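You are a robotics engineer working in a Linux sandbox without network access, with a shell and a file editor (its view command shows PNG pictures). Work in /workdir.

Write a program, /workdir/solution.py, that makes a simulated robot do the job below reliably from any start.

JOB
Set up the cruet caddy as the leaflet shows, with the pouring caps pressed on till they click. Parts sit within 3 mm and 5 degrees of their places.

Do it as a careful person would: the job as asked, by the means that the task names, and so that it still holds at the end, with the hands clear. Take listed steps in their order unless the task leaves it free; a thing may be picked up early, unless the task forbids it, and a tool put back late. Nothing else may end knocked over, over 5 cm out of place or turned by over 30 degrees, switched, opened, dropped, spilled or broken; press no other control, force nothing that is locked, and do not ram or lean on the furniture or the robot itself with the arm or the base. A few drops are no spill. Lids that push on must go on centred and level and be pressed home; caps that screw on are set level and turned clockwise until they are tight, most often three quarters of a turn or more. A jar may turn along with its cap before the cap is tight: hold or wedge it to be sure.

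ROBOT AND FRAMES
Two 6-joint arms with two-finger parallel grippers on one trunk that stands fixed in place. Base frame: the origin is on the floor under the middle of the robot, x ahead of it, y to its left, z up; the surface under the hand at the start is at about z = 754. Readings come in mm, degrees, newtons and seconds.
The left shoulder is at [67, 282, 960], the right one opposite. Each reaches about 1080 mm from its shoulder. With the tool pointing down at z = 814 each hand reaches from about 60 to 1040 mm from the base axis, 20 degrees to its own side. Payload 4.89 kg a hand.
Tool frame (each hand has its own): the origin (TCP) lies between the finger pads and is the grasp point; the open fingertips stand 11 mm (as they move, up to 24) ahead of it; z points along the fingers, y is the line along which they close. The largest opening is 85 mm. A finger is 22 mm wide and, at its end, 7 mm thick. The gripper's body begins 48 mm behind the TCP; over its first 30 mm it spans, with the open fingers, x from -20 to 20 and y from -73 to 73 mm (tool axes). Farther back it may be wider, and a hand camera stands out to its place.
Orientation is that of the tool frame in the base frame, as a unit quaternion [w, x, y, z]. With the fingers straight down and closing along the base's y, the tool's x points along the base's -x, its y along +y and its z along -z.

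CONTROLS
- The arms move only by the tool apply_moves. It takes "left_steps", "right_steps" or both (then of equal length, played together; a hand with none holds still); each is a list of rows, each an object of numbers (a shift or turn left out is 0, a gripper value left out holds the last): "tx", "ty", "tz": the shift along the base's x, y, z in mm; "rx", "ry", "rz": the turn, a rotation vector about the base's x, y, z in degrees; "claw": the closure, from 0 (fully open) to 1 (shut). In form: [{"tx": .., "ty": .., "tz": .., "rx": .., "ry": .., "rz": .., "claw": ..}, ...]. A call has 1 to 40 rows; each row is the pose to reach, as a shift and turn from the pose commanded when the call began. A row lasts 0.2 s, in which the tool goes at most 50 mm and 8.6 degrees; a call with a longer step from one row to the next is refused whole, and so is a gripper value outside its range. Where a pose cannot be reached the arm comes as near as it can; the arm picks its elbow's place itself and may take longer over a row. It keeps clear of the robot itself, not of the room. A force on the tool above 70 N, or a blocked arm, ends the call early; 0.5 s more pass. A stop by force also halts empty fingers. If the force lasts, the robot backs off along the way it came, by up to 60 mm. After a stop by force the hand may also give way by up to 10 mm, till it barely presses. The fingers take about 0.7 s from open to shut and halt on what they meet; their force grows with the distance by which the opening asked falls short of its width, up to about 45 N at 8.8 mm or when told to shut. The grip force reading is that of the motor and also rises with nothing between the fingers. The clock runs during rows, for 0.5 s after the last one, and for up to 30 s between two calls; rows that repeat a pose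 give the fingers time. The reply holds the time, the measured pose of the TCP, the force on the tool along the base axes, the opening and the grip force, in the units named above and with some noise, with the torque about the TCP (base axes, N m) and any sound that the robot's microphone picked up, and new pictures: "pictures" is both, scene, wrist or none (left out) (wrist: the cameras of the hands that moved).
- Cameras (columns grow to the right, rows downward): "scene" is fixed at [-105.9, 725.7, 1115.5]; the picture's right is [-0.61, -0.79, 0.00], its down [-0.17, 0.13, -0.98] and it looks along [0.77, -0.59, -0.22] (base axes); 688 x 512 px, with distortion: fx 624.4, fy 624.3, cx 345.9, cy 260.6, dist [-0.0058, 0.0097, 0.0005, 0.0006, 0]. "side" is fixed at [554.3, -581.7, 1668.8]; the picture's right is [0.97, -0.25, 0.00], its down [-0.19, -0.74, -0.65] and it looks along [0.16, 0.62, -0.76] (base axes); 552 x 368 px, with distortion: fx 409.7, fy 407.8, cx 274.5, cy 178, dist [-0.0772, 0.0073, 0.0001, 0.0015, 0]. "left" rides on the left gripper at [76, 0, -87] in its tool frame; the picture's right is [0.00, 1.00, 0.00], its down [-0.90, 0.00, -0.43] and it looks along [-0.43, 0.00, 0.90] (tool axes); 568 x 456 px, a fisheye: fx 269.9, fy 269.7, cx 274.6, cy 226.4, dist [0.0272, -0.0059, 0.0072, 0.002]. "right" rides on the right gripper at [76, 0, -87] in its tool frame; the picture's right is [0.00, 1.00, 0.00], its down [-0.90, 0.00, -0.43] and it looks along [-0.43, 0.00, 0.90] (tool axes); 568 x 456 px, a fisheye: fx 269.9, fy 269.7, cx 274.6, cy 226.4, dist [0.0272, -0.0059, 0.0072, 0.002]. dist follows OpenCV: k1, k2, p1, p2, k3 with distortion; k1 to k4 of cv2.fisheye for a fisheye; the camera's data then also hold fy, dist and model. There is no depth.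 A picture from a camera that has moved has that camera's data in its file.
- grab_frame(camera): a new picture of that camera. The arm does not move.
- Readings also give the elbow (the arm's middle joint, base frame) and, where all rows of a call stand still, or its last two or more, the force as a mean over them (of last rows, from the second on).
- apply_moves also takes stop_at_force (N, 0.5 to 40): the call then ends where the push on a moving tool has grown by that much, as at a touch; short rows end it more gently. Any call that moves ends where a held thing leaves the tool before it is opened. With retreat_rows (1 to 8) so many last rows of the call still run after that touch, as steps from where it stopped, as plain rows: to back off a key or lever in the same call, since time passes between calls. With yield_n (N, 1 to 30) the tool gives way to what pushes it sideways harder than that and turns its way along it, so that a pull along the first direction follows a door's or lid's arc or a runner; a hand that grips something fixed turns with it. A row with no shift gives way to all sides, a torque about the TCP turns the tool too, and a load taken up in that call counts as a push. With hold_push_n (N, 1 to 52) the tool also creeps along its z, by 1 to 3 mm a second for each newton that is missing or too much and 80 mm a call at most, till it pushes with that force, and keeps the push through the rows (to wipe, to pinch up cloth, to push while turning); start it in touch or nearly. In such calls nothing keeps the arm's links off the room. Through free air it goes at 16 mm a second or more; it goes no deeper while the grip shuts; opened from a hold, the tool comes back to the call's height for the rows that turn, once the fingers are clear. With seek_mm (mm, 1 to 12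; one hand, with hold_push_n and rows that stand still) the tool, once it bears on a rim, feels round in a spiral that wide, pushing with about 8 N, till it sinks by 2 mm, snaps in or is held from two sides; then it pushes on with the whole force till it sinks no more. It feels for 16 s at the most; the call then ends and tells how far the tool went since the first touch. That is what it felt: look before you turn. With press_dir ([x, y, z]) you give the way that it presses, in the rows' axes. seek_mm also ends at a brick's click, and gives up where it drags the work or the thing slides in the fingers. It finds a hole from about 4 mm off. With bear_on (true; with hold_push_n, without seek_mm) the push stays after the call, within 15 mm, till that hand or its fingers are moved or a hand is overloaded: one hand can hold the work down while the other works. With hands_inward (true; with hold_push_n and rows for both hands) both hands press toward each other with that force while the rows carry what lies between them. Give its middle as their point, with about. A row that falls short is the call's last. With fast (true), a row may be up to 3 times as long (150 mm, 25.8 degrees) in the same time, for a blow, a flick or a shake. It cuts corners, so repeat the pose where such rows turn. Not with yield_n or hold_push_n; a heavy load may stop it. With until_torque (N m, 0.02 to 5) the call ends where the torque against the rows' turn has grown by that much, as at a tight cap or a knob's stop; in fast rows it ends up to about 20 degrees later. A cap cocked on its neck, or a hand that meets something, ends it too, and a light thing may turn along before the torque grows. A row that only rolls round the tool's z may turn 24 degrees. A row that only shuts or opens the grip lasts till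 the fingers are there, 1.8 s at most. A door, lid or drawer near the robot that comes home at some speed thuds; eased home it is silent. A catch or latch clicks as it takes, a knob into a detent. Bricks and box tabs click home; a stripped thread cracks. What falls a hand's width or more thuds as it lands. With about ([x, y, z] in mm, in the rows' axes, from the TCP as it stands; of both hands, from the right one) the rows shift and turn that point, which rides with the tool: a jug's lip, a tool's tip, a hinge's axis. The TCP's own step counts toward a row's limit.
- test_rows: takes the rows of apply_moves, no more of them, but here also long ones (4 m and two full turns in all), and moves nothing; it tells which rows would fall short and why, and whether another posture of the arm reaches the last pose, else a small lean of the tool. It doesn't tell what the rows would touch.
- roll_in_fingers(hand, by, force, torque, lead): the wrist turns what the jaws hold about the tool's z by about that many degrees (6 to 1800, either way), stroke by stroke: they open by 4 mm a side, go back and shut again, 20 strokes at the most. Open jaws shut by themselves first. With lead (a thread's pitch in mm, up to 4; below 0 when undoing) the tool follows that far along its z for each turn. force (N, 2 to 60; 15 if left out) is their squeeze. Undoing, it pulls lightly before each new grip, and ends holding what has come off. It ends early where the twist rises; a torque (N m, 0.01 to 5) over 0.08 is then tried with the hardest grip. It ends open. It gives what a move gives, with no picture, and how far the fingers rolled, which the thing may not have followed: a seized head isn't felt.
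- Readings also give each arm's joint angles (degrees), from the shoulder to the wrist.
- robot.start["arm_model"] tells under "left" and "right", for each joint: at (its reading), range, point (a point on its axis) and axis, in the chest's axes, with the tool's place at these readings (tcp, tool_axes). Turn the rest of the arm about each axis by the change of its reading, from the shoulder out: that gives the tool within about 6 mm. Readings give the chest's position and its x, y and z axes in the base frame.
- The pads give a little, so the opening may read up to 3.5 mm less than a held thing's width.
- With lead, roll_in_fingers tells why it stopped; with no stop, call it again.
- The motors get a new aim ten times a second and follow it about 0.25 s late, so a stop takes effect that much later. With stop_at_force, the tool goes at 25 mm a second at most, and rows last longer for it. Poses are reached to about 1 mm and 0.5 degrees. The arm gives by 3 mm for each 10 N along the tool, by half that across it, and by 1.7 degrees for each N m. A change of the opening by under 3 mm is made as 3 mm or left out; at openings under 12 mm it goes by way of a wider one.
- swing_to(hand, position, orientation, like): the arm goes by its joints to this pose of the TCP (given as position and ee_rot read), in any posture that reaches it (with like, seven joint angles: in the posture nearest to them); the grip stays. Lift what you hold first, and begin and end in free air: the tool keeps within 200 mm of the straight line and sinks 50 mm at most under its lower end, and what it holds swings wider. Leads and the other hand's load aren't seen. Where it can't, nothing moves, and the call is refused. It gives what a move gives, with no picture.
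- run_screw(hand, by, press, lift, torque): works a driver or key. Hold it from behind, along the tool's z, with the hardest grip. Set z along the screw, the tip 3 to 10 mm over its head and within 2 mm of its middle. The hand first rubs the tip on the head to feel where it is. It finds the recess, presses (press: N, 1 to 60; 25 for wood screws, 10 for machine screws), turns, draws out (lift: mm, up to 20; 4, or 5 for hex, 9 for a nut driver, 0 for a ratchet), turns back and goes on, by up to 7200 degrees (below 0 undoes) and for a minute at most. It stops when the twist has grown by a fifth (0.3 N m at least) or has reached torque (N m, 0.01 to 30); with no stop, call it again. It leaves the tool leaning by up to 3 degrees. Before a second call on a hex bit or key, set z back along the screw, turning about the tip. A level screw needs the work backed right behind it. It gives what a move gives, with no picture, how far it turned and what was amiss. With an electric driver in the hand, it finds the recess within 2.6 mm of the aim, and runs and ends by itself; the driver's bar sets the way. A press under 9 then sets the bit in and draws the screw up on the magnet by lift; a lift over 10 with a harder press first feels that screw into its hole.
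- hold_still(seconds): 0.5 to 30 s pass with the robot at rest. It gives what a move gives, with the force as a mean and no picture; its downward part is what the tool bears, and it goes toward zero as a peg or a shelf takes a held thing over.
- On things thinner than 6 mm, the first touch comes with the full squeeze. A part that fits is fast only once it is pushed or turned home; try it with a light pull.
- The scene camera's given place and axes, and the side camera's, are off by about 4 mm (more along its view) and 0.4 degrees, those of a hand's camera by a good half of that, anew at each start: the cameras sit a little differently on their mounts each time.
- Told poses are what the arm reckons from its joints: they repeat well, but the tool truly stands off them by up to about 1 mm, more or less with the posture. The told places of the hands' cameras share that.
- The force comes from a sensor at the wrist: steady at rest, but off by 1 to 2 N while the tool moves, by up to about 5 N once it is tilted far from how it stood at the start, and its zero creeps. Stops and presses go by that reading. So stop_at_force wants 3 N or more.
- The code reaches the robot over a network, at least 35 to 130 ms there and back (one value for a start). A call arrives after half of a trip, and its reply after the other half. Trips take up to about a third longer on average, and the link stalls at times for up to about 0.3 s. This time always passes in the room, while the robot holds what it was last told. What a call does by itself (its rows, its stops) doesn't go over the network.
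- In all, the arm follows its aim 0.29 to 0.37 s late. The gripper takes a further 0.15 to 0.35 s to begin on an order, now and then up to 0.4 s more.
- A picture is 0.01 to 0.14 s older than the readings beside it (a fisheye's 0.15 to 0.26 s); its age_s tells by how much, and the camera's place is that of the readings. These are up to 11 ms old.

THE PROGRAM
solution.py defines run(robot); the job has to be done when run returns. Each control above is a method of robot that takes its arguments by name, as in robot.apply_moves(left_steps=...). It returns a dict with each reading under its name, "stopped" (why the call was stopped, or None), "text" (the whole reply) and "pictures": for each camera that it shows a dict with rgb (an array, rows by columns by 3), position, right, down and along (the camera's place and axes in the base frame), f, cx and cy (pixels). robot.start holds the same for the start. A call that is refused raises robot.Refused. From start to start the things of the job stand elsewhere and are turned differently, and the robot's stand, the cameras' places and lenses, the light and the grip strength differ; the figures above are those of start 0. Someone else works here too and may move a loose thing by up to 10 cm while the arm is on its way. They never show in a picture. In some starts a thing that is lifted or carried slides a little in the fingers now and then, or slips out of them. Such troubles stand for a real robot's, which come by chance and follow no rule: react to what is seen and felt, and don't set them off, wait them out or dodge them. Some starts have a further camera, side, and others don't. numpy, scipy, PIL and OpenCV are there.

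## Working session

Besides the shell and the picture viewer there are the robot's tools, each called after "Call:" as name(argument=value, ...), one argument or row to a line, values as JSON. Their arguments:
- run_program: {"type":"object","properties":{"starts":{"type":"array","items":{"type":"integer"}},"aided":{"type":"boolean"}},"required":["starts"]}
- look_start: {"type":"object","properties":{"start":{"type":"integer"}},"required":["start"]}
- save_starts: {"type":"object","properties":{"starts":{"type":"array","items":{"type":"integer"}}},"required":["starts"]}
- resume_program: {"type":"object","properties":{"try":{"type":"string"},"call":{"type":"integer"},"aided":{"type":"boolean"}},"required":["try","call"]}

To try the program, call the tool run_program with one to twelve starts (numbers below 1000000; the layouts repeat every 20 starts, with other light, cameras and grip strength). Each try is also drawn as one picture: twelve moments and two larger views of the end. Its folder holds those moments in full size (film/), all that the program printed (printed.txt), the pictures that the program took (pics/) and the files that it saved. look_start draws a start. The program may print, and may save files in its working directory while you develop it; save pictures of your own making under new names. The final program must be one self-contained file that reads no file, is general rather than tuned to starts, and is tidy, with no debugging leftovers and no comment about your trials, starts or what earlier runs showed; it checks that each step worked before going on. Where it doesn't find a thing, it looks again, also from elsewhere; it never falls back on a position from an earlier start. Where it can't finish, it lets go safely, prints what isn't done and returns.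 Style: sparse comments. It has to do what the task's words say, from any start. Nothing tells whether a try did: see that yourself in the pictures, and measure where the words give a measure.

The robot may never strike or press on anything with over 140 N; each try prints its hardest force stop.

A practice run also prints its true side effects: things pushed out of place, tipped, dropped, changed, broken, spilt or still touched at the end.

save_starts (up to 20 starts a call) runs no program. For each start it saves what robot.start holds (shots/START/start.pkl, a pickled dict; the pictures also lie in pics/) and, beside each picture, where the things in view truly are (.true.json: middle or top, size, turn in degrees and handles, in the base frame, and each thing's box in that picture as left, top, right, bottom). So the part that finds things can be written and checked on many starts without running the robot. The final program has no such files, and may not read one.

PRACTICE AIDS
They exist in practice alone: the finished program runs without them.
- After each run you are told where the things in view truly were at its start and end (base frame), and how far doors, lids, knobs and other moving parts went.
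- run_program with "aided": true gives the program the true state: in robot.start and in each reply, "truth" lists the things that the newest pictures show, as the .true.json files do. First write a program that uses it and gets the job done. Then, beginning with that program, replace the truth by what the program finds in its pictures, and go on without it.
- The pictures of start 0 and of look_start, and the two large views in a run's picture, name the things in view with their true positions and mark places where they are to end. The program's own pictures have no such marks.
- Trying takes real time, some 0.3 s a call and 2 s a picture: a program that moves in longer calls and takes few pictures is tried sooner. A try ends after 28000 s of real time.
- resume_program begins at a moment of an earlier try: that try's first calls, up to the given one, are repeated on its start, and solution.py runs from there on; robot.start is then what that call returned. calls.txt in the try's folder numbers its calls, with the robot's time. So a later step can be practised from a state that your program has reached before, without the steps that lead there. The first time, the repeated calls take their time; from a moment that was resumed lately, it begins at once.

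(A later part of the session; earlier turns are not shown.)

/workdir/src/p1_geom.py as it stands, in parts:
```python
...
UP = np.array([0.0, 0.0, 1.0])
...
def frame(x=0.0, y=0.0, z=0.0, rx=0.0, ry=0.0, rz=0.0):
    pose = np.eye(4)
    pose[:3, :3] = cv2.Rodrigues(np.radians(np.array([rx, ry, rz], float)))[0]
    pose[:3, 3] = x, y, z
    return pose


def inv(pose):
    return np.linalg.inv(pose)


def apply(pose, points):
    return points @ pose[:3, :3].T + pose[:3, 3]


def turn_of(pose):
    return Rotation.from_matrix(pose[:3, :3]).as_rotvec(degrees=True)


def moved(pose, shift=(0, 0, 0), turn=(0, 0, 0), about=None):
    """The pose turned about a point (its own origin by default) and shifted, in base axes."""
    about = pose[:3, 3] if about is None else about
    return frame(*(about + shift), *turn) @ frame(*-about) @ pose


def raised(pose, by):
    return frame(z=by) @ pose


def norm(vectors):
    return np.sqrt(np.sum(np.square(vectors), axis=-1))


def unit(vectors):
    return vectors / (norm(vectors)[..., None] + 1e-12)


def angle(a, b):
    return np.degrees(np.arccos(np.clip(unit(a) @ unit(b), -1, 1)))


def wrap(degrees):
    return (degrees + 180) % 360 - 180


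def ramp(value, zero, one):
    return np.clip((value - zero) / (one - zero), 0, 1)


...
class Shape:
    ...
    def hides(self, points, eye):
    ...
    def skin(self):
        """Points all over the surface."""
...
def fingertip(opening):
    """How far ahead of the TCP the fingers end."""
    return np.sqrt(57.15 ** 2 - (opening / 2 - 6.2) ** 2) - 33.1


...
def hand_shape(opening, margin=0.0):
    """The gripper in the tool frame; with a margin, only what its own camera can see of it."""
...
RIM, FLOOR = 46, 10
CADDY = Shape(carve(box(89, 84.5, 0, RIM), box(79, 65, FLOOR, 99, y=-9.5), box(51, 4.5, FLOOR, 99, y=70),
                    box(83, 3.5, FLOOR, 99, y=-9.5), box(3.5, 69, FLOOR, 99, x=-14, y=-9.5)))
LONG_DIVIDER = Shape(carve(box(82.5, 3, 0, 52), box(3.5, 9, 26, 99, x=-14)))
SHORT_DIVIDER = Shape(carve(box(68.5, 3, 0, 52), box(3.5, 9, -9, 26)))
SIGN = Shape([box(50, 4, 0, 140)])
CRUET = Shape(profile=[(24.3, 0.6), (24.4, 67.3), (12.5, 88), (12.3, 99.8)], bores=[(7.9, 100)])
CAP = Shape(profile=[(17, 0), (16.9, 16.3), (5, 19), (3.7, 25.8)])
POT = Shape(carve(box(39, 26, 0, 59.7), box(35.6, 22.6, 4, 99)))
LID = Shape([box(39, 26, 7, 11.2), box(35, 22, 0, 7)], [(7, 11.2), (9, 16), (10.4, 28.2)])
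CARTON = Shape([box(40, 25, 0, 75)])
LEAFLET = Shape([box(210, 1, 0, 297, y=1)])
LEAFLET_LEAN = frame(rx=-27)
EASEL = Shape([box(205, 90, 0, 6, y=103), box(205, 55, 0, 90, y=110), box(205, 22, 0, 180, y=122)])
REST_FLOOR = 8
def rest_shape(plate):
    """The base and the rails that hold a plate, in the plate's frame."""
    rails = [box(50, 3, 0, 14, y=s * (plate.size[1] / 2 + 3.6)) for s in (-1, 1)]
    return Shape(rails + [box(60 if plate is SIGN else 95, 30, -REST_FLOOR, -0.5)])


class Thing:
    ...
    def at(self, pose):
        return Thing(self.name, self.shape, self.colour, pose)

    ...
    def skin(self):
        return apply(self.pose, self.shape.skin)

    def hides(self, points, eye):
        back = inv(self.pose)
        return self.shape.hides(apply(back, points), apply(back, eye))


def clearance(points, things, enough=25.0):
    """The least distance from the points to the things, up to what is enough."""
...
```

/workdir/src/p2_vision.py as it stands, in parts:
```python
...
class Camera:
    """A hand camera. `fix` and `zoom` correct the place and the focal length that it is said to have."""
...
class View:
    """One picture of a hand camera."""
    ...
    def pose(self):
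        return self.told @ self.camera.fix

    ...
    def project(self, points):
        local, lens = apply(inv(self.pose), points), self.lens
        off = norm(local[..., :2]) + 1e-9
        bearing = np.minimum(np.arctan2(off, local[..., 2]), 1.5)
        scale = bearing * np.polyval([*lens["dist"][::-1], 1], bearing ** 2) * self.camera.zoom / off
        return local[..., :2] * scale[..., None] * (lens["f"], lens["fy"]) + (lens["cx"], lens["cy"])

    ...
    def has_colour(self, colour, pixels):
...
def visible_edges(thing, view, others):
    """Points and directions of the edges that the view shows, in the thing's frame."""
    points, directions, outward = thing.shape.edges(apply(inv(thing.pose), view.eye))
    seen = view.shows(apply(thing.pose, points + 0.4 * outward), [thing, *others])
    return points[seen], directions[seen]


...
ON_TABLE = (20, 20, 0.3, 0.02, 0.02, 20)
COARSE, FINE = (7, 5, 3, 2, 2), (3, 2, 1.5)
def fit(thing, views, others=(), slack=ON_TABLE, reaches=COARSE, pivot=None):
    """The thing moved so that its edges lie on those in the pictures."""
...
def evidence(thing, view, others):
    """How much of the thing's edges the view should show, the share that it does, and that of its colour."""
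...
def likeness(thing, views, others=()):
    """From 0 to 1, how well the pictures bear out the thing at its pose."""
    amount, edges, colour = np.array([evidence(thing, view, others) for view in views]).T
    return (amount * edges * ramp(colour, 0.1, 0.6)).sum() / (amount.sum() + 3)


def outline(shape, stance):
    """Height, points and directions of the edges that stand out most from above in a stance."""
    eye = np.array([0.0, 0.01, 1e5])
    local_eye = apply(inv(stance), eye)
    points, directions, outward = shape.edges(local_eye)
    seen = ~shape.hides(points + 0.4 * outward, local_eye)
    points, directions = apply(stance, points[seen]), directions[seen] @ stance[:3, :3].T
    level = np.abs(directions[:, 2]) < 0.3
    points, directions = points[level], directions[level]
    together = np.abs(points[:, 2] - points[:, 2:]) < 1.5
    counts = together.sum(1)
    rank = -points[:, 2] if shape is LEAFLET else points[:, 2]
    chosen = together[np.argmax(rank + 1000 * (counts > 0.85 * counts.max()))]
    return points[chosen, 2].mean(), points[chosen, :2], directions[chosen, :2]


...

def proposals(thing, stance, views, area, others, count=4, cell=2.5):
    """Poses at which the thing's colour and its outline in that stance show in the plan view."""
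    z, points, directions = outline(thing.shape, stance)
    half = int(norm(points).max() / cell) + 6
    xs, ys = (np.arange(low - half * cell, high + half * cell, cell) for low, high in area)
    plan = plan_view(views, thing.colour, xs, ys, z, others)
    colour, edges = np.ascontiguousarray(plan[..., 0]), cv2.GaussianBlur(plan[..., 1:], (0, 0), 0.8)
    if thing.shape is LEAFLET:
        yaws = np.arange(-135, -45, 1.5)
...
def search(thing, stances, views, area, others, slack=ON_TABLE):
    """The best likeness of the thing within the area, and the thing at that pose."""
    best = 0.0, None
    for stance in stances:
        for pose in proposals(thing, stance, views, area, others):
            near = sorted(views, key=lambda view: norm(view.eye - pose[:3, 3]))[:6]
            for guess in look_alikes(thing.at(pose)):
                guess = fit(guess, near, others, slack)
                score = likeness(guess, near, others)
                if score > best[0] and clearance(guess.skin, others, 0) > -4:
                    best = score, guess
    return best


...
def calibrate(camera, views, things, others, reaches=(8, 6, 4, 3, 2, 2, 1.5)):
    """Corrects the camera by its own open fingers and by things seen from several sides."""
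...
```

```bash
cd /workdir; for i in 20 21 22 23 24 25 26 27 28 29; do cp runs/004_start$i/log.pkl data/survey$i.pkl; done
cat > t_detect.py <<'E'
import sys,pickle,time
exec(open('src/p1_geom.py').read()+open('src/p2_vision.py').read())
np.set_printoptions(precision=2,suppress=True,linewidth=170)
cv2.setNumThreads(1)
def tool(r,h):
    w,x,y,z=r[h+'_ee_rot'];return frame(*r[h+'_position'],*Rotation.from_quat([x,y,z,w]).as_rotvec(degrees=True))
yaw=lambda T:np.degrees(np.arctan2(T[1,0],T[0,0]))
for n in sys.argv[1:]:
    T,log=pickle.load(open(f'data/survey{n}.pkl','rb'));cams={'left':Camera(),'right':Camera()};V=[]
    for name,h,p,r in log:
        p['rgb']=cv2.imdecode(p['rgb'],1);v=View(cams[h],p,tool(r,h),85);v.kind=name;v.h=h;V.append(v)
    S=[v for v in V if v.kind=='survey'];t0=time.time()
    AREA=((350,1120),(-560,600))
    sc,cad=search(Thing('cruet caddy',CADDY,'wood'),[frame(z=750)],S,AREA,[],(20,20,20,.02,.02,20))
    o=['caddy %.2f z%.1f'%(sc,cad.pose[2,3])]
    for h in cams:
        c2,=calibrate(cams[h],[v for v in V if v.h==h and v.kind!='start'],[cad],[])
        t=[t for t in T if t['name']=='cruet caddy'][0]
        print(n,h,cams[h].fix[:3,3],turn_of(cams[h].fix),'zoom %.4f'%cams[h].zoom,c2.centre-t['centre'],'%.2f'%wrap(yaw(c2.pose)-t['yaw']))
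    z=c2.pose[2,3];known=[c2]
    for name,sh,col,st in (('leaflet',LEAFLET,'white',LEAFLET_LEAN),('number sign',SIGN,'wood',frame(z=8)),('long divider',LONG_DIVIDER,'wood',frame(z=8)),('short divider',SHORT_DIVIDER,'wood',frame(z=8)),('wipes carton',CARTON,'orange',frame()),('vinegar cruet',CRUET,'white',frame()),('soy cruet',CRUET,'black',frame()),('chilli pot',POT,'green',frame()),('chilli pot lid',LID,'green',frame()),('pouring cap',CAP,'red',frame()),('pouring cap',CAP,'blue',frame())):
        sc,th=search(Thing(name,sh,col),[frame(z=z)@st],S,AREA,known)
        if th is None: o.append('%s NONE'%name);continue
        known.append(th)
        if col=='wood': known.append(Thing('rest',rest_shape(sh),pose=th.pose))
        if sh is LEAFLET: th=th.at(th.pose@inv(LEAFLET_LEAN)@frame(y=96.5))
        c=[t for t in T if t['name']==name]
        if not c: o.append('%s %.2f ?'%(name,sc));continue
        t=min(c,key=lambda t:norm(th.centre-t['centre']));e=norm((th.centre-t['centre'])[:2])
        dy=0 if sh.round else wrap(yaw(th.pose)-t['yaw']) if sh is LONG_DIVIDER else wrap(2*(yaw(th.pose)-t['yaw']))/2
        o.append('%s %.2f e%.1f%s'%(name.split()[0][:3]+name[-1],sc,e,' BAD%.0f'%dy if e>4 or abs(dy)>3 else ''))
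    print('  ',' | '.join(o),'%.0fs'%(time.time()-t0))
E
export OMP_NUM_THREADS=1 OPENBLAS_NUM_THREADS=1; python3 t_detect.py 20 21 22 23 24 > /tmp/a.txt 2>&1 & python3 t_detect.py 25 26 27 28 29 > /tmp/b.txt 2>&1; wait; cat /tmp/a.txt /tmp/b.txt
```

```text
20 left [-1.28 -3.44  3.01] [-0.27 -0.09  0.42] zoom 1.0002 [ 0.53 -0.12 -0.43] 0.13
20 right [-0.64  1.06 -2.52] [-0.15  0.26 -0.06] zoom 1.0028 [ 0.19  0.46 -0.64] 0.29
   caddy 0.80 z756.2 | leat 0.20 e214.5 BAD-44 | numn 0.87 e0.8 | lonr 0.93 e1.1 | shor 0.94 e85.9 BAD0 | wipn 0.95 e0.3 | vint 0.92 e1.0 | soyt 0.74 e0.9 | chit 0.83 e0.7 | chid 0.58 e166.8 BAD90 | poup 0.94 e0.9 | poup 0.93 e0.9 13s
21 left [-0.64 -3.28  0.02] [-0.4   0.12  0.24] zoom 1.0000 [-0.64 -1.13  0.58] -0.47
21 right [-0.23  0.73 -3.57] [ 0.03  0.28 -0.28] zoom 1.0008 [-0.34 -0.24  0.18] -0.20
   caddy 0.83 z745.6 | leat 0.15 e213.2 BAD-27 | numn 0.91 e1.2 | lonr 0.87 e1.6 | shor 0.91 e85.8 BAD-0 | wipn 0.95 e1.4 | vint 0.87 e0.6 | soyt 0.83 e0.5 | chit 0.83 e1.5 | chid 0.88 e1.5 | poup 0.92 e0.3 | poup 0.91 e0.6 13s
22 left [-1.75 -2.14 -0.92] [-0.29 -0.05 -0.02] zoom 1.0003 [ 0.15 -0.7  -0.26] -0.12
22 right [ 0.68 -0.54 -3.35] [-0.46 -0.08  0.28] zoom 0.9991 [ 0.   -0.64 -0.66] -0.17
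   caddy 0.82 z739.5 | leat 0.23 e178.6 BAD-21 | numn 0.85 e0.6 | lonr 0.91 e0.3 | shor 0.90 e84.6 BAD0 | wipn 0.95 e0.8 | vint 0.89 e1.0 | soyt 0.89 e1.3 | chit 0.84 e2.0 | chid 0.88 e1.3 | poup 0.87 e1.1 | poup 0.93 e1.0 13s
23 left [-0.08  1.23  4.37] [ 0.11  0.24 -0.  ] zoom 1.0007 [-0.62  0.22 -0.64] 0.11
23 right [ 1.37 -0.81 -1.1 ] [-0.06 -0.06 -0.04] zoom 1.0006 [-1.14  0.27 -0.72] 0.23
   caddy 0.81 z744.8 | leat 0.10 e266.1 BAD-0 | numn 0.90 e1.1 | lonr 0.90 e0.3 | shor 0.90 e84.3 BAD0 | wipn 0.95 e1.7 | vint 0.88 e0.3 | soyt 0.52 e0.2 | chit 0.75 e1.4 | chid 0.62 e219.7 BAD63 | poup 0.89 e0.9 | poup 0.86 e1.2 13s
24 left [-1.21 -2.52  1.07] [-0.32  0.    0.11] zoom 0.9989 [-0.55 -0.81 -0.04] 0.09
24 right [-0.23  0.4   0.91] [-0.31  0.06  0.01] zoom 1.0007 [ 0.19 -0.38  0.05] 0.20
   caddy 0.85 z750.9 | leat 0.06 e202.5 BAD1 | numn 0.66 e183.9 BAD-55 | lonr 0.92 e1.7 | shor 0.88 e84.3 BAD-0 | wipn 0.92 e0.2 | vint 0.90 e0.7 | soyt 0.83 e1.7 | chit 0.85 e3.3 | chid 0.85 e0.7 | poup 0.92 e1.5 | poup 0.88 e1.8 13s
25 left [-0.96 -1.71  2.31] [-0.02  0.03  0.3 ] zoom 0.9996 [ 0.44 -0.36 -0.07] -0.53
25 right [ 1.05  0.88 -4.53] [-0.25  0.06 -0.23] zoom 1.0007 [-0.3  -0.38 -0.07] -0.48
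   caddy 0.78 z743.3 | leat 0.21 e129.6 BAD-37 | numn 0.78 e0.8 | lonr 0.86 e0.6 | shor 0.92 e0.4 | wipn 0.93 e0.3 | vint 0.91 e0.6 | soyt 0.69 e1.2 | chit 0.81 e0.5 | chid 0.88 e0.4 | poup 0.93 e0.4 | poup 0.93 e0.1 13s
26 left [-2.43 -2.54  3.92] [-0.51 -0.    0.02] zoom 0.9977 [-0.24  0.04  0.84] 0.00
26 right [0.55 1.1  0.48] [-0.24  0.13  0.06] zoom 1.0026 [-0.27  0.31  0.04] 0.06
   caddy 0.75 z743.6 | leat 0.10 e206.5 BAD-3 | numn 0.35 e354.1 BAD57 | lonr 0.88 e0.7 | shor 0.88 e0.9 | wipn 0.95 e0.8 | vint 0.88 e0.4 | soyt 0.59 e2.0 | chit 0.81 e0.5 | chid 0.83 e0.5 | poup 0.90 e0.5 | poup 0.89 e1.0 13s
27 left [-0.88 -0.42  2.96] [-0.2  -0.11 -0.22] zoom 0.9993 [-0.2  -0.2   0.44] 0.12
27 right [ 0.95  3.34 -1.69] [-0.12  0.05 -0.07] zoom 1.0060 [-1.09  0.   -1.35] 0.21
   caddy 0.85 z743.2 | leat 0.15 e244.0 BAD-41 | numn 0.92 e0.6 | lonr 0.90 e0.4 | shor 0.93 e84.8 BAD-0 | wipn 0.53 e25.5 BAD-4 | vint 0.93 e0.9 | soyt 0.77 e0.4 | chit 0.83 e0.8 | chid 0.92 e0.9 | poup 0.92 e0.9 | poup 0.91 e0.6 13s
28 left [-1.83 -2.15 -0.78] [-0.14  0.17 -0.  ] zoom 1.0005 [ 0.08  0.4  -0.63] 0.05
28 right [ 2.11 -0.43 -3.44] [-0.37  0.33 -0.22] zoom 1.0011 [ 0.7   0.13 -0.22] 0.13
   caddy 0.86 z753.8 | leat 0.09 e251.0 BAD0 | numn 0.27 e139.4 BAD-59 | lonr 0.90 e0.9 | shor 0.92 e85.1 BAD0 | wipn 0.99 e1.1 | vint 0.92 e1.0 | soyt 0.76 e0.9 | chit 0.87 e0.4 | chid 0.91 e1.0 | poup 0.88 e1.3 | poup 0.78 e1.1 12s
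29 left [ 0.22 -0.53  2.33] [-0.03 -0.03  0.06] zoom 0.9988 [-0.41 -0.17 -0.36] -0.50
29 right [ 1.36 -0.33  0.38] [-0.34  0.16 -0.07] zoom 1.0023 [-0.9  -0.85 -1.26] -0.45
   caddy 0.84 z740.9 | leat 0.00 e402.9 BAD-3 | numn 0.86 e0.5 | lonr 0.94 e0.3 | shor 0.93 e85.0 BAD0 | wipn 0.10 e52.6 BAD55 | vint 0.84 e0.1 | soyt 0.85 e0.7 | chit 0.89 e1.4 | chid 0.89 e1.5 | poup 0.95 e0.6 | poup 0.93 e0.5 13s
```

```bash
cd /workdir; cat > t_lib.py <<'E'
import sys,pickle,time
exec(open('src/p1_geom.py').read()+open('src/p2_vision.py').read())
np.set_printoptions(precision=2,suppress=True,linewidth=170)
cv2.setNumThreads(1)
def tool(r,h):
    w,x,y,z=r[h+'_ee_rot'];return frame(*r[h+'_position'],*Rotation.from_quat([x,y,z,w]).as_rotvec(degrees=True))
yaw=lambda T:np.degrees(np.arctan2(T[1,0],T[0,0]))
def load(n):
    T,log=pickle.load(open(f'data/survey{n}.pkl','rb'));cams={'left':Camera(),'right':Camera()};V=[]
    for name,h,p,r in log:
        p['rgb']=cv2.imdecode(p['rgb'],1);v=View(cams[h],p,tool(r,h),85);v.kind=name;v.h=h;V.append(v)
    return T,cams,V
SH={'cruet caddy':(CADDY,'wood'),'leaflet':(LEAFLET,'white'),'number sign':(SIGN,'wood'),'long divider':(LONG_DIVIDER,'wood'),'short divider':(SHORT_DIVIDER,'wood'),'wipes carton':(CARTON,'orange'),'vinegar cruet':(CRUET,'white'),'soy cruet':(CRUET,'black'),'chilli pot':(POT,'green'),'chilli pot lid':(LID,'green'),'pouring cap':(CAP,'red')}
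def true_thing(t):
    sh,c=SH[t['name']];P=frame(*t['centre'][:2],t['foot_top_z'][0],rz=t['yaw'])
    if sh is LEAFLET: P=P@frame(y=-96.5)@LEAFLET_LEAN
    return Thing(t['name'],sh,c,P)
def colmap(v):
    px=np.dstack(np.meshgrid(np.arange(568),np.arange(456)));o=np.zeros((456,568,3))
    for c,k in dict(wood=(0,130,130),orange=(0,100,255),red=(60,0,255),blue=(255,0,0),green=(0,255,0),white=(200,200,200),black=(90,0,90)).items(): o+=v.has_colour(c,px)[...,None]*k
    return np.clip(o,0,255).astype(np.uint8)
def overlay(v,things,k=1,others=()):
    im=cv2.resize((255*(v.lens['rgb'][...,::-1]/255.)**.75).astype(np.uint8),None,fx=k,fy=k,interpolation=cv2.INTER_CUBIC)
    for t in things:
        e=visible_edges(t,v,[o for o in list(things)+list(others) if o is not t])
        for u in (v.project(apply(t.pose,e[0]))+.5)*k-.5: cv2.circle(im,(int(u[0]*8),int(u[1]*8)),6,(0,0,255),-1,cv2.LINE_AA,3)
    return im
E
python3 -c "
from t_lib import *
a=[];b=[]
for n,k in((29,3),(28,11),(20,12)):
    T,c,V=load(n);v=V[k];a.append(overlay(v,[true_thing(t) for t in T if t['name']=='leaflet']));b.append(colmap(v))
cv2.imwrite('v/a.jpg',np.vstack([np.hstack(a),np.hstack(b)]))
"
```

```text
(no output)
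```

View /workdir/v/a.jpg

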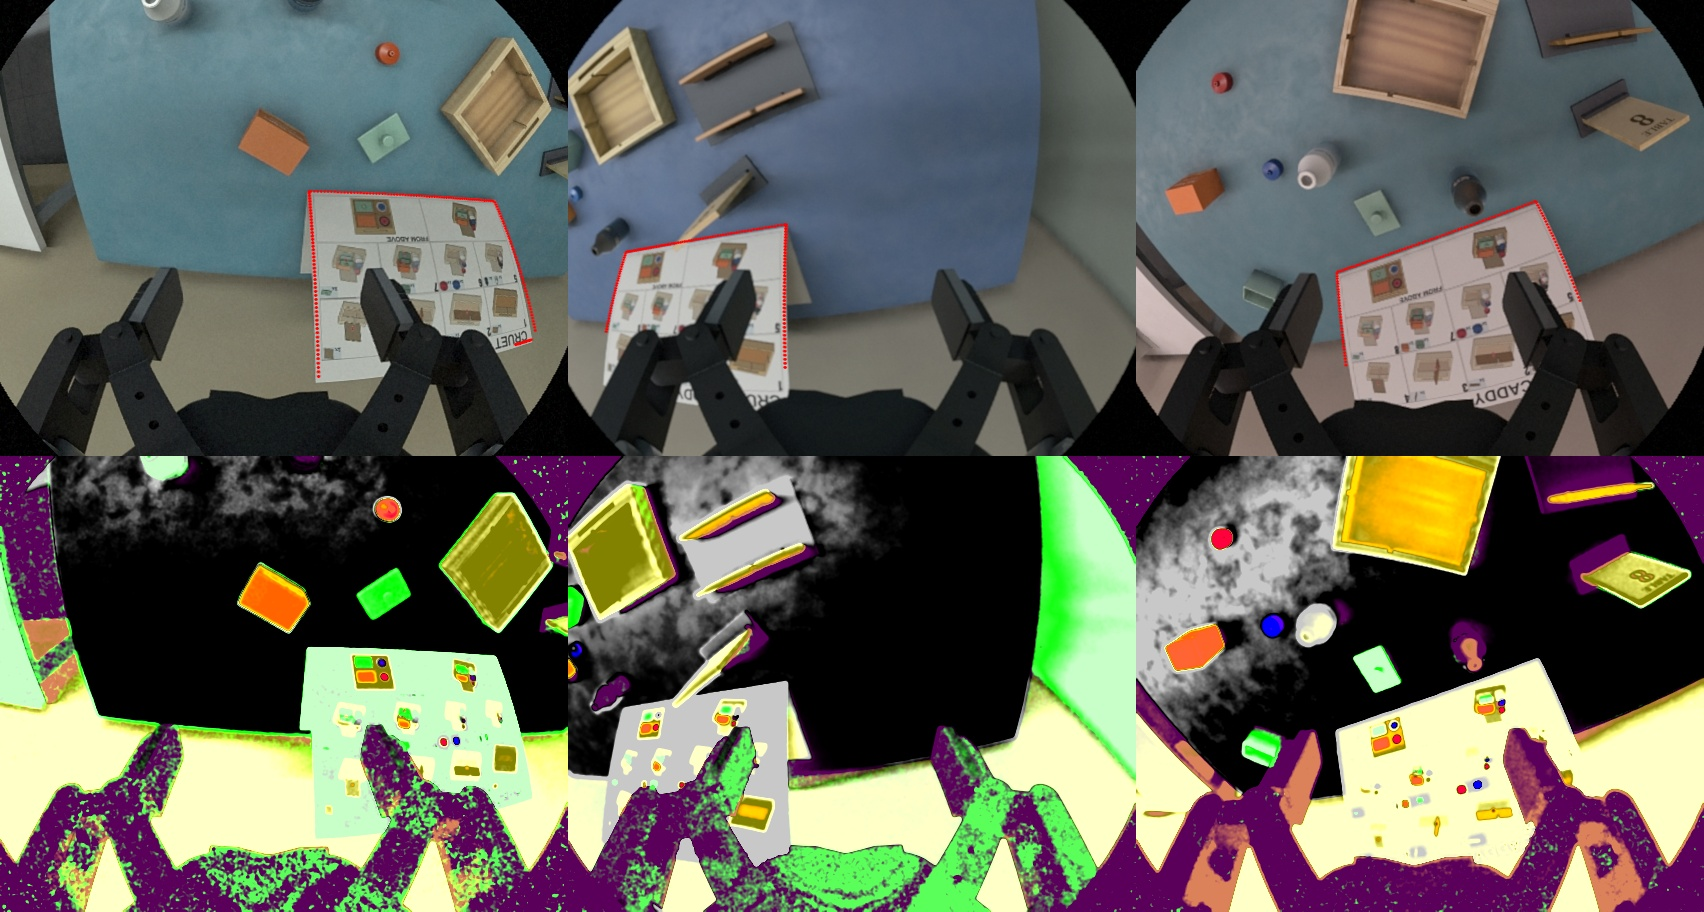

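```bash
cd /workdir; python3 - <<'E'
s=open('src/p2_vision.py').read()
s=s.replace("""    rank = -points[:, 2] if shape is LEAFLET else points[:, 2]
    chosen = together[np.argmax(rank + 1000 * (counts > 0.85 * counts.max()))]
""","""    rank = -points[:, 2] if shape is LEAFLET else points[:, 2] + 1000 * (counts > 0.85 * counts.max())
    chosen = together[np.argmax(rank)]
""")
s=s.replace("others, count=4, cell=2.5","others, count=6, cell=2.5")
s=s.replace("""                guess = fit(guess, near, others, slack)
                score = likeness(guess, near, others)
                if score > best[0] and clearance(guess.skin, others, 0) > -4:
""","""                guess = fit(guess, near, others, slack, (18, 12) + COARSE if thing.shape is LEAFLET else COARSE)
                score = likeness(guess, near, others)
                if score > best[0] and clearance(0.8 * guess.skin + 0.2 * guess.centre, others, 0) > -1.5:
""")
open('src/p2_vision.py','w').write(s)
E
export OMP_NUM_THREADS=1 OPENBLAS_NUM_THREADS=1; python3 t_detect.py 20 21 22 23 24 > /tmp/a.txt 2>&1 & python3 t_detect.py 25 26 27 28 29 > /tmp/b.txt 2>&1; wait; cat /tmp/a.txt /tmp/b.txt | grep -v zoom
```

```text
   caddy 0.80 z756.2 | leat 0.89 e4.2 BAD-0 | numn 0.87 e0.8 | lonr 0.93 e1.1 | shor 0.94 e85.9 BAD0 | wipn 0.95 e0.3 | vint 0.92 e1.0 | soyt 0.74 e0.9 | chit 0.87 e0.6 | chid 0.85 e0.7 | poup 0.94 e0.9 | poup 0.94 e0.7 13s
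   caddy 0.83 z745.6 | leat 0.85 e5.6 BAD-0 | numn 0.91 e1.2 | lonr 0.87 e1.6 | shor 0.91 e85.8 BAD-0 | wipn 0.92 e1.2 | vint 0.87 e0.6 | soyt 0.79 e0.2 | chit 0.82 e0.7 | chid 0.88 e1.5 | poup 0.92 e0.3 | poup 0.91 e0.6 13s
   caddy 0.82 z739.5 | leat 0.89 e4.9 BAD-0 | numn 0.85 e0.6 | lonr 0.91 e0.3 | shor 0.90 e84.6 BAD0 | wipn 0.94 e0.9 | vint 0.89 e1.0 | soyt 0.89 e1.3 | chit 0.80 e1.6 | chid 0.88 e1.3 | poup 0.89 e0.7 | poup 0.93 e1.0 13s
   caddy 0.81 z744.8 | leat 0.87 e2.8 | numn 0.90 e1.1 | lonr 0.90 e0.3 | shor 0.90 e84.3 BAD0 | wipn 0.96 e1.2 | vint 0.88 e0.3 | soyt 0.52 e0.2 | chit 0.75 e1.4 | chid 0.90 e0.1 | poup 0.89 e0.9 | poup 0.86 e0.6 13s
   caddy 0.85 z750.9 | leat 0.89 e4.6 BAD-0 | numn 0.90 e2.2 | lonr 0.92 e1.7 | shor 0.88 e84.3 BAD-0 | wipn 0.92 e0.2 | vint 0.89 e0.8 | soyt 0.75 e1.8 | chit 0.77 e0.7 | chid 0.85 e0.7 | poup 0.92 e1.5 | poup 0.88 e1.8 13s
   caddy 0.78 z743.3 | leat 0.91 e4.3 BAD-0 | numn 0.78 e0.8 | lonr 0.86 e0.6 | shor 0.92 e0.4 | wipn 0.93 e0.3 | vint 0.91 e0.6 | soyt 0.68 e1.1 | chit 0.81 e0.5 | chid 0.88 e0.4 | poup 0.93 e0.4 | poup 0.93 e0.1 13s
   caddy 0.75 z743.6 | leat 0.82 e4.5 BAD0 | numn 0.80 e0.7 | lonr 0.88 e0.7 | shor 0.88 e0.9 | wipn 0.95 e0.8 | vint 0.88 e0.4 | soyt 0.59 e2.0 | chit 0.81 e0.5 | chid 0.83 e0.5 | poup 0.90 e0.9 | poup 0.88 e0.5 13s
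   caddy 0.85 z743.2 | leat 0.84 e4.4 BAD-1 | numn 0.92 e0.6 | lonr 0.90 e0.4 | shor 0.93 e84.8 BAD-0 | wipn 0.95 e1.9 | vint 0.91 e1.0 | soyt 0.72 e2.1 | chit 0.83 e0.8 | chid 0.82 e1.0 | poup 0.92 e0.9 | poup 0.91 e0.6 13s
   caddy 0.86 z753.8 | leat 0.85 e4.2 BAD-0 | numn 0.85 e0.7 | lonr 0.90 e0.9 | shor 0.92 e85.1 BAD0 | wipn 0.99 e1.1 | vint 0.92 e1.0 | soyt 0.76 e0.9 | chit 0.87 e0.4 | chid 0.91 e1.0 | poup 0.88 e1.3 | poup 0.78 e1.1 13s
   caddy 0.84 z740.9 | leat 0.88 e4.6 BAD0 | numn 0.86 e0.5 | lonr 0.94 e0.3 | shor 0.93 e85.0 BAD0 | wipn 0.97 e0.3 | vint 0.84 e0.1 | soyt 0.85 e0.7 | chit 0.89 e1.4 | chid 0.90 e1.3 | poup 0.95 e0.6 | poup 0.93 e0.5 13s
```

```bash
cd /workdir; sed -i 's/clearance(0.8 \* guess.skin + 0.2 \* guess.centre, others, 0) > -1.5/clearance(0.4 * guess.skin + 0.6 * guess.centre, others, 0) > -1/' src/p2_vision.py
cat > src/p3_arm.py <<'E'


# ---------------------------------------------------------------- arms

DOWN = frame(ry=180)
OPEN = 85.0
FULL_SPAN = 803.0


class Trouble(Exception):
    """A step did not go as it should."""


def between(a, b, part, spin=None):
    """A pose on the way from a to b, turning about the vertical by spin."""
    change = b @ inv(a)
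    spin = yaw_of(change) if spin is None else spin
    lean = turn_of(frame(rz=-spin) @ change)
    pose = frame(rz=spin * part) @ frame(0, 0, 0, *(lean * part)) @ a
    pose[:3, 3] = a[:3, 3] + (b[:3, 3] - a[:3, 3]) * part
    return pose


def yaw_of(pose):
    return np.degrees(np.arctan2(pose[1, 0] - pose[0, 1], pose[0, 0] + pose[1, 1]))


class Arm:
    def __init__(self, robot, name):
        self.robot, self.name, self.side = robot, name, 1 if name == "left" else -1
        self.reply = robot.start
        self.shoulder = np.add(robot.start["chest position"], robot.start["arm_model"][name]["point"][0])
        self.camera = Camera()
        self.held = None  # a Thing with its pose in the tool frame

    @property
    def pose(self):
        w, x, y, z = self.reply[f"{self.name}_ee_rot"]
        return frame(*self.reply[f"{self.name}_position"], *Rotation.from_quat([x, y, z, w]).as_rotvec(degrees=True))

    @property
    def opening(self):
        return self.reply[f"{self.name}_grip_width"]

    @property
    def force(self):
        return np.array(self.reply.get(f"{self.name}_mean force") or self.reply[f"{self.name}_contact_force"])

    def load(self, tool):
        return [self.held.at(tool @ self.held.pose)] if self.held else []

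    def posture(self, tool):
        """The span from shoulder to wrist, the bearing of the arm and the roll of the last joint."""
        wrist = tool[:3, 3] - 242 * tool[:3, 2] - self.shoulder
        bearing = np.arctan2(wrist[1], wrist[0]) + self.side * np.arcsin(min(1, 134 / norm(wrist[:2])))
        ahead = np.array([np.cos(bearing), np.sin(bearing), 0])
        link = np.cross(tool[:3, 2], np.cross(UP, ahead))
        joint = wrist - 100 * unit(link)
        span = np.hypot(joint @ ahead, joint[2]) if norm(link) > 0.4 else np.inf
        return span, np.degrees(bearing), np.degrees(np.arctan2(-link @ tool[:3, 1], -link @ tool[:3, 0]))

    def reaches(self, tool):
        span, _, roll = self.posture(tool)
        return 210 < span <= FULL_SPAN and abs(roll) < 166

    def within_reach(self, tool):
        inward = unit((self.shoulder - tool[:3, 3]) * (1, 1, 0))
        for _ in range(150):
            if self.posture(tool)[0] <= FULL_SPAN:
                break
            tool = moved(tool, 3 * inward)
        return tool

    def body(self, tool, opening):
        """Points on the hand and the wrist."""
        bearing = np.radians(self.posture(tool)[1])
        aside = np.array([-np.sin(bearing), np.cos(bearing), 0])
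        wrist = tool[:3, 3] - 242 * tool[:3, 2]
        joint = wrist - 100 * unit(np.cross(tool[:3, 2], aside))
        balls = np.array([wrist, joint, joint + 67 * self.side * aside, joint + 134 * self.side * aside])
        return np.vstack([apply(tool, hand_shape(round(opening)).skin), *(balls[:, None] + 65 * BALL)])

    def line(self, start, end, step=44.0, turn=7.6):
        """Poses from start to end, easing in and out, turning the way that the last joint allows."""
        (_, bearing, roll), (_, new_bearing, new_roll) = self.posture(start), self.posture(end)
        spin = yaw_of(end @ inv(start))
        spin += 360 * round((new_roll - roll + new_bearing - bearing - spin) / 360)
        sweep = np.hypot(spin, norm(turn_of(frame(rz=-spin) @ end @ inv(start))))
        count = int(max(norm(end[:3, 3] - start[:3, 3]) / step, sweep / turn)) + 3
        speeds = np.minimum(np.minimum(np.arange(count) + 1, count - np.arange(count)), 3)
        return [between(start, end, part, spin) for part in np.cumsum(speeds) / speeds.sum()]

    def drive(self, poses, opening=None, **options):
        """Runs through the poses; tells whether it got to the end."""
        base = self.pose
        for first in range(0, len(poses), 40):
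            rows = []
            for pose in poses[first:first + 40]:
                values = np.r_[pose[:3, 3] - base[:3, 3], turn_of(pose @ inv(base))]
                rows.append(dict(zip(("tx", "ty", "tz", "rx", "ry", "rz"), values.tolist())))
                if opening is not None:
                    rows[-1]["claw"] = float(np.clip(1 - opening / OPEN, 0, 1))
            self.reply = self.robot.apply_moves(**{f"{self.name}_steps": rows}, **options)
            if self.reply["stopped"]:
                return False
            base = pose
        return True

    def follow(self, poses, opening=None):
        if not self.drive(poses, opening) or norm(self.pose[:3, 3] - poses[-1][:3, 3]) > 12:
            raise Trouble(f"the {self.name} arm fell short: {self.reply['stopped']}")

    def go(self, end, step=30.0):
        self.follow(self.line(self.pose, end, step))

    def lift(self, by, step=12.0):
        self.go(self.within_reach(raised(self.pose, by)), step)

    def lower(self, legs, force):
        """Goes down by legs of (depth, mm a row) until something pushes back; tells whether it did."""
        depths = [0.0]
        for depth, step in legs:
            if depth > depths[-1]:
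                depths += list(np.linspace(depths[-1], depth, 2 + int((depth - depths[-1]) / step))[1:])
        return not self.drive([raised(self.pose, -depth) for depth in depths[1:]], stop_at_force=force)

    def grip(self, opening):
        self.drive([self.pose] * 4, opening)

    def look(self):
        self.drive([self.pose], pictures="wrist")
        return View(self.camera, self.reply["pictures"][self.name], self.pose, self.opening)


BALL = unit(np.array([step for step in itertools.product((-1, 0, 1), repeat=3) if any(step)], float))
E
cat > src/p4_job.py <<'E'


# ---------------------------------------------------------------- the leaflet's parts and their grasps

Pinch = collections.namedtuple("Pinch", "point across width depth squeeze", defaults=[10.0])
Grasp = collections.namedtuple("Grasp", "tool width squeeze")
Part = collections.namedtuple("Part", "name shape colour host place mouth")
Plan = collections.namedtuple("Plan", "cost arm grasp start goal")
X, Y, Z = (1, 0, 0), (0, 1, 0), (0, 0, 1)

# In the leaflet's order. A place is in the host's frame; the mouth is the height over it where the part enters.
PARTS = [
    Part("long divider", LONG_DIVIDER, "wood", "caddy", frame(0, -9.5, FLOOR), 36),
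    Part("short divider", SHORT_DIVIDER, "wood", "caddy", frame(-14, -9.5, FLOOR, rz=90), 36),
    Part("number sign", SIGN, "wood", "caddy", frame(0, 70, FLOOR), 36),
    Part("vinegar cruet", CRUET, "white", "caddy", frame(-48, -43.5, FLOOR), 52),
    Part("soy cruet", CRUET, "black", "caddy", frame(-48, 24.5, FLOOR), 52),
    Part("blue cap", CAP, "blue", "vinegar cruet", frame(z=88), 12),
    Part("red cap", CAP, "red", "soy cruet", frame(z=88), 12),
    Part("chilli pot", POT, "green", "caddy", frame(34, -43.5, FLOOR), 52),
    Part("wipes carton", CARTON, "orange", "caddy", frame(34, 24.5, FLOOR), 52),
    Part("pot lid", LID, "green", "chilli pot", frame(z=53), 7),
]
PLATES = (LONG_DIVIDER, SHORT_DIVIDER, SIGN)
PINCHES = {
    LONG_DIVIDER: [Pinch((5, 0, 40), Y, 6, 12)],
    SHORT_DIVIDER: [Pinch((18, 0, 40), Y, 6, 12)],
    SIGN: [Pinch((0, 0, 125), Y, 8, 15)],
    CRUET: [Pinch((0, 0, 60), Y, 49, 6)],
    CAP: [Pinch((0, 0, 10), Y, 34, 7.5)],
    POT: [Pinch((0, 24.3, 50), Y, 3.4, 9), Pinch((37.3, 0, 50), X, 3.4, 9)],
    CARTON: [Pinch((0, 0, 68), X, 80, 6, 2.5)],
    LID: [Pinch((0, 0, 22), tuple(frame(rz=yaw)[:3, 0]), 21, 7) for yaw in range(0, 180, 30)],
}


def symmetries(shape):
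    step = 15 if shape.round else 360 if shape is LONG_DIVIDER else 180
    return [frame(rz=yaw) for yaw in range(0, 360, step)]


def wide(grasp):
    return min(OPEN, grasp.width + 16)


def loose(grasp):
    return min(OPEN, max(13, grasp.width + 8))


@functools.lru_cache(None)
def grasps(shape):
    """The ways to hold a shape, each with the tool's pose in the shape's frame."""
    found = []
    for pinch, swing, flip in itertools.product(PINCHES[shape], range(0, 360, 15), (1, -1)):
        across = flip * np.array(pinch.across, float)
        along = frame(0, 0, 0, *(across * swing))[:3, :3] @ (np.array(X) if across[2] else -UP)
        corner = 11 * min(abs(np.sin(np.radians(swing))), abs(np.cos(np.radians(swing))))
        tool = np.eye(4)
        tool[:3] = np.c_[np.cross(across, along), across, along,
                         pinch.point + along * (pinch.depth - corner - fingertip(pinch.width))]
        grasp = Grasp(tool, pinch.width, pinch.squeeze)
        if shape.distance(apply(tool, hand_shape(round(loose(grasp))).skin)).min() > 2:
            found.append(grasp)
    return found


def nearest_twin(shape, goal, pose):
    """Of the poses in which the shape looks as at the goal, the one turned least from this pose."""
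    yaw = yaw_of(inv(goal) @ pose)
    step = 360 / len(symmetries(shape))
    return goal @ frame(rz=yaw if shape.round else step * round(yaw / step))


def misfit(thing, goal):
    """How far the thing is beside its goal, above it, and turned from it."""
    goal = nearest_twin(thing.shape, goal, thing.pose)
    off = thing.centre - thing.at(goal).centre
    return norm(off[:2]), off[2], norm(turn_of(inv(goal) @ thing.pose))


# ---------------------------------------------------------------- the job

WORK_AREA = ((340, 1130), (-600, 620))
SURVEY = {"left": [(480, 140, -25, 0), (740, 150, -15, 8), (740, 420, -10, 5), (500, 420, 15, 0)],
          "right": [(480, -100, 25, 0), (780, -90, 20, 8), (800, -340, 0, 8), (480, -370, -15, 0)]}
SURVEY_HEIGHT = 335
CLOSE_UP = (20, 20, 1, 0.1, 0.1, 20)
FREE = (10, 10, 10, 5, 5, 10)
SURE = 0.45


class Job:
    def __init__(self, robot):
        self.robot = robot
        self.arms = [Arm(robot, "right"), Arm(robot, "left")]
        self.table = 754.0  # as the task gives it, until the cameras have measured it
        self.things = {}
        self.seated = []

    # -------- what stands where

    def others(self, *names):
        return [thing for name, thing in self.things.items() if name not in names]

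    def riders(self, name):
        """The seated parts that a thing bears."""
        on_it = [part.name for part in PARTS if part.host == name and part.name in self.seated]
        return on_it + [rider for child in on_it for rider in self.riders(child)]

    def note(self, thing):
        """Keeps a thing's new pose, and moves what it bears along."""
        for name in self.riders(thing.name):
            rider = self.things[name]
            self.things[name] = rider.at(thing.pose @ inv(self.things[thing.name].pose) @ rider.pose)
        self.things[thing.name] = thing
        if thing.shape is LEAFLET:
            self.things["easel"] = Thing("easel", EASEL, pose=thing.pose @ inv(LEAFLET_LEAN))
        if thing.shape in PLATES and thing.pose[2, 2] > 0.95 and not self.in_caddy(thing):
            name = f"rest of the {thing.name}"
            self.things[name] = Thing(name, rest_shape(thing.shape), pose=thing.pose)

    def in_caddy(self, thing):
        return np.abs(apply(inv(self.things["caddy"].pose), thing.centre)[:2]).max() < 90

    def room(self, points, things, enough=25.0):
        return min(clearance(points, things, enough), points[:, 2].min() - self.table + 6)

    def stances(self, shape):
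        if shape is LEAFLET:
            return [raised(LEAFLET_LEAN, self.table)]
        return [frame(z=self.table + REST_FLOOR * (shape in PLATES))]

    # -------- moving about

    def parking(self, arm):
        return frame(400, 500 * arm.side, self.table + SURVEY_HEIGHT) @ DOWN

    def park(self, arm):
        if norm(arm.pose[:3, 3] - self.parking(arm)[:3, 3]) > 30:
            self.travel(arm, self.parking(arm))

    def take_turn(self, arm):
        for other in self.arms:
            if other is not arm:
                self.park(other)

    def sweep(self, arm, tool, opening):
        return np.vstack([arm.body(tool, opening)] + [thing.skin for thing in arm.load(tool)])

    def travel(self, arm, end, opening=None):
        """Up, across and down, over all that stands on the table."""
        start, things, widest = arm.pose, self.others(), max(arm.opening, opening or 0)
        step = 30 if arm.held else 44
        best = None
        for height in range(120, 340, 25):
            corners = [arm.within_reach(raised(pose, max(0, self.table + height - self.sweep(arm, pose, widest)[:, 2].min())))
                       for pose in (start, end)]
            across = arm.line(*corners, step)
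            room = min(self.room(self.sweep(arm, pose, widest), things) for pose in across)
            if best is None or room > best[0]:
                best = room, corners, across
            if room >= 18:
                break
        _, (up, over), path = best
        if norm(up[:3, 3] - start[:3, 3]) > 1:
            path = arm.line(start, up, step) + path
        if norm(over[:3, 3] - end[:3, 3]) > 1:
            path = path + arm.line(over, end, step)
        arm.follow(path, opening)

    def viewpoint(self, arm, target, yaw, lean, distance):
        """A clear pose from which the hand's camera looks at the target."""
        bearing = np.degrees(np.arctan2(*(target - arm.shoulder)[1::-1]))
        tool = frame(*target, rz=bearing + yaw) @ frame(ry=-lean) @ DOWN
        for distance in range(distance, 520, 20):
            pose = arm.within_reach(tool @ frame(0.2 * distance - 76, 0, 87 - 0.98 * distance))
            if self.room(self.sweep(arm, pose, OPEN), self.others()) >= 20:
                break
        return pose

    # -------- finding

    def survey(self, arm, again=0):
        self.take_turn(arm)
        views = []
        for x, y, yaw, lean in SURVEY[arm.name]:
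            spot = frame(x - 40 * again, y + 45 * again * arm.side, self.table + SURVEY_HEIGHT, rz=yaw + 35 * again * arm.side)
            self.travel(arm, arm.within_reach(spot @ frame(ry=-lean) @ DOWN), OPEN)
            views.append(arm.look())
        return views

    def get_to_know_the_table(self):
        for arm in self.arms:
            arm.lift(self.table + SURVEY_HEIGHT - arm.pose[2, 3], 30)
        views = [view for arm in self.arms for view in self.survey(arm)]
        score, caddy = search(Thing("caddy", CADDY, "wood"), self.stances(CADDY), views, WORK_AREA, [], (20, 20, 20, 0.02, 0.02, 20))
        self.table = caddy.pose[2, 3]
        self.note(caddy)
        self.note(search(Thing("leaflet", LEAFLET, "white"), self.stances(LEAFLET), views, WORK_AREA, self.others(), CLOSE_UP)[1])
        heights = []
        for arm in self.arms[::-1]:
            self.take_turn(arm)
            own = [view for view in views if view.camera is arm.camera]
            for yaw, lean, distance in ((-80, 0, 270), (0, 30, 310), (80, 0, 270)):
                self.travel(arm, self.viewpoint(arm, caddy.centre, yaw, lean, distance))
                own.append(arm.look())
            caddy, = calibrate(arm.camera, own, [caddy], [])
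            heights.append(caddy.pose[2, 3])
            LOG('calib', arm.name, arm.camera.fix, arm.camera.zoom, caddy.pose)
        self.table = np.mean(heights)
        self.note(caddy)
        for part in sorted(PARTS, key=lambda part: -part.shape.radius):
            score, thing = search(Thing(*part[:3]), self.stances(part.shape), views, WORK_AREA, self.others())
            LOG('found', part.name, score, thing.pose)
            self.note(thing)

    # -------- planning

    def headroom(self, thing, tool, grasp):
        """How far over the grasp the open fingers are clear of the thing's top."""
        tips = apply(tool, np.array([(x, 0, fingertip(wide(grasp))) for x in (-11, 11)]))
        return thing.skin[:, 2].max() - tips[:, 2].min() + 12

    def hold_cost(self, arm, thing, grasp, opening, rise):
        tool = thing.pose @ grasp.tool
        lean = angle(tool[:3, 2], -UP)
        if lean > 50 or not arm.reaches(tool) or not arm.reaches(raised(tool, rise)):
            return np.inf
        body, others = arm.body(tool, opening), self.others(thing.name)
        room = min(self.room(body + up * UP, others, 12) for up in (0, 20, 45))
        if room < 0.5:
            return np.inf
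        upper = body[body[:, 2] > body[:, 2].min() + 15]
        span, _, roll = arm.posture(tool)
        eye = apply(raised(tool, rise), np.array([76.0, 0, -87]))
        blind = np.mean(np.any([other.hides(thing.skin[::9] + rise * UP / 2, eye) for other in others], 0))
        return (20 / room + 40 / self.room(upper, others) + lean / 3 + 10 * ramp(span, 720, FULL_SPAN)
                + 5 * ramp(abs(roll), 130, 166) + abs(roll) / 90 + 15 * blind)

    def plan(self, thing, goal, mouth, upright=True):
        """The best arm and grasp to bring the thing to the goal, or None."""
        plans = []
        for arm, grasp in itertools.product(self.arms, grasps(thing.shape)):
            if upright and (goal @ grasp.tool)[2, 2] > -0.99:
                continue
            rise = self.headroom(thing, thing.pose @ grasp.tool, grasp)
            ends = []
            for pose, opening, up in ((thing.pose, wide(grasp), rise), (goal, loose(grasp), mouth + 40)):
                twins = symmetries(thing.shape)
                costs = [self.hold_cost(arm, thing.at(pose @ twin), grasp, opening, up) for twin in twins]
                if min(costs) == np.inf:
                    break
                ends.append((min(costs), pose @ twins[np.argmin(costs)]))
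            else:
                plans.append(Plan(ends[0][0] + ends[1][0], arm, grasp, ends[0][1], ends[1][1]))
        return min(plans, key=lambda plan: plan.cost, default=None)

    # -------- handling

    def pick(self, thing, plan):
        arm, grasp = plan.arm, plan.grasp
        thing, others, views = thing.at(plan.start), self.others(thing.name), []
        rise = self.headroom(thing, thing.pose @ grasp.tool, grasp)
        self.take_turn(arm)
        self.travel(arm, arm.within_reach(raised(thing.pose @ grasp.tool, rise + 60)), OPEN)
        for k in range(2):
            views.append(arm.look())
            thing = fit(thing, views, others, CLOSE_UP)
            LOG('seen', thing.pose, likeness(thing, views[-1:], others))
            arm.follow(arm.line(arm.pose, raised(thing.pose @ grasp.tool, rise), 30), wide(grasp) if k else None)
        if arm.lower([(rise, 5)], 8):
            raise Trouble(f"the fingers met something on the way to the {thing.name}")
        arm.grip(grasp.width - grasp.squeeze)
        LOG('grip', arm.opening, arm.force, arm.reply[arm.name + '_gripper_force'])
        view = arm.look()
        # The jaws centre the thing and turn it flat; the rest stays as it was seen.
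        off = inv(view.tool) @ thing.pose @ grasp.tool
        LOG('off', off)
        arm.held = thing.at(frame(off[0, 3], 0, off[2, 3], ry=turn_of(off)[1]) @ inv(grasp.tool))
        del self.things[thing.name]
        self.watch_load(arm, view)
        arm.lift(30)

    def watch_load(self, arm, view):
        thing, = arm.load(view.tool)
        seen = fit(thing, [view], self.others(), (3, 0.5, 3, 0.5, 3, 0.5), COARSE, view.tool @ frame(z=12))
        LOG('load', frame(z=-12) @ inv(view.tool) @ seen.pose @ inv(arm.held.pose) @ frame(z=12), evidence(thing, view, self.others()), evidence(seen, view, self.others()), arm.opening)

    def put_in(self, part, plan):
        arm = plan.arm
        place = inv(self.things[part.host].pose) @ plan.goal
        self.travel(arm, raised(plan.goal @ inv(arm.held.pose), part.mouth + 35))
        for k in range(2):
            view = arm.look()
            self.watch_load(arm, view)
            for name in dict.fromkeys(("caddy", part.host)):
                others = self.others(name) + arm.load(view.tool)
                host = fit(self.things[name], [view], others, CLOSE_UP if name == "caddy" else (2, 2, 0.1, 0.02, 0.02, 2))
                LOG('host', name, inv(self.things[name].pose) @ host.pose, likeness(host, [view], others))
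                self.note(host)
            goal = self.things[part.host].pose @ place
            arm.go(raised(goal, part.mouth + 4) @ inv(view.tool @ arm.held.pose) @ arm.pose, 15)
        top = arm.pose[2, 3]
        touched = arm.lower([(8, 1), (part.mouth, 3), (part.mouth + 10, 1)], 6)
        LOG('lowered', touched, part.mouth + 4 - top + arm.pose[2, 3], arm.force, arm.reply['stopped'])
        if part.shape is CAP:
            arm.drive([arm.pose] * 12, hold_push_n=45)
            LOG('pressed', part.mouth + 4 - top + arm.pose[2, 3], arm.force, arm.reply['stopped'])
        thing = arm.held.at(goal)
        arm.grip(loose(plan.grasp))
        arm.held = None
        arm.lift(45)
        view = arm.look()
        others = self.others()
        thing = fit(thing, [view], others, FREE)
        LOG('placed', inv(goal) @ thing.pose, likeness(thing, [view], others))
        self.things[part.name] = fit(thing.at(goal), [view], others, ON_TABLE)
        self.seated.append(part.name)

    def work(self):
        self.get_to_know_the_table()
        for part in PARTS:
            thing = self.things[part.name]
            plan = self.plan(thing, self.things[part.host].pose @ part.place, part.mouth)
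            LOG('==', part.name, plan and (plan.cost, plan.arm.name))
            if plan is None:
                continue
            self.pick(thing, plan)
            self.put_in(part, plan)
        for arm in self.arms:
            self.park(arm)


def run(robot):
    Job(robot).work()
E
cat > src/debug.py <<'E'


import pickle, traceback, time as _time
_LINES = []
_REC = []
def _fmt(a):
    if isinstance(a, np.ndarray) and a.shape == (4, 4):
        return '<' + ' '.join('%.2f' % v for v in a[:3, 3]) + ' | ' + ' '.join('%.2f' % v for v in turn_of(a)) + '>'
    if isinstance(a, (np.ndarray, tuple, list)):
        return '(' + ' '.join(_fmt(v) for v in a) + ')'
    if isinstance(a, (float, np.floating)):
        return '%.2f' % a
    return str(a)
def LOG(*a):
    _LINES.append('[%d] ' % len(_REC) + ' '.join(_fmt(v) for v in a))
class _Spy:
    def __init__(s, r):
        s._r = r; s.start = r.start; s.Refused = r.Refused
    def __getattr__(s, n):
        def f(**k):
            r = getattr(s._r, n)(**k)
            c = dict(r)
            if c.get('pictures'):
                c['pictures'] = {h: dict(p, rgb=cv2.imencode('.png', np.asarray(p['rgb']))[1]) for h, p in r['pictures'].items()}
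            _REC.append((n, k, c))
            x = {a: b for a, b in r.items() if b and a not in ('pictures', 'text', 'truth', 'time') and not a.startswith(('left', 'right', 'chest'))}
            if x: LOG('  *', x)
            return r
        return f
_run = run
def run(robot):
    t0 = _time.process_time()
    try:
        _run(_Spy(robot))
    except Exception:
        LOG(traceback.format_exc()); print(traceback.format_exc()[-600:])
    LOG('cpu', _time.process_time() - t0)
    open('log.txt', 'w').write('\n'.join(_LINES) + '\n')
    pickle.dump((robot.start, _REC), open('rec.pkl', 'wb'))
E
cat > build.sh <<'E'
cat src/p1_geom.py src/p2_vision.py src/p3_arm.py src/p4_job.py src/debug.py > solution.py; python3 -c "
import solution"
E
sh build.sh; python3 -c "
from solution import *
for p in PARTS: print(p.name,len(grasps(p.shape)),len(p.shape.skin))
print(len(hand_shape(50).skin))"
```

```text
long divider 20 296
short divider 22 272
number sign 14 384
vinegar cruet 38 420
soy cruet 38 420
blue cap 48 380
red cap 48 380
chilli pot 24 1074
wipes carton 38 516
pot lid 84 650
1459
```

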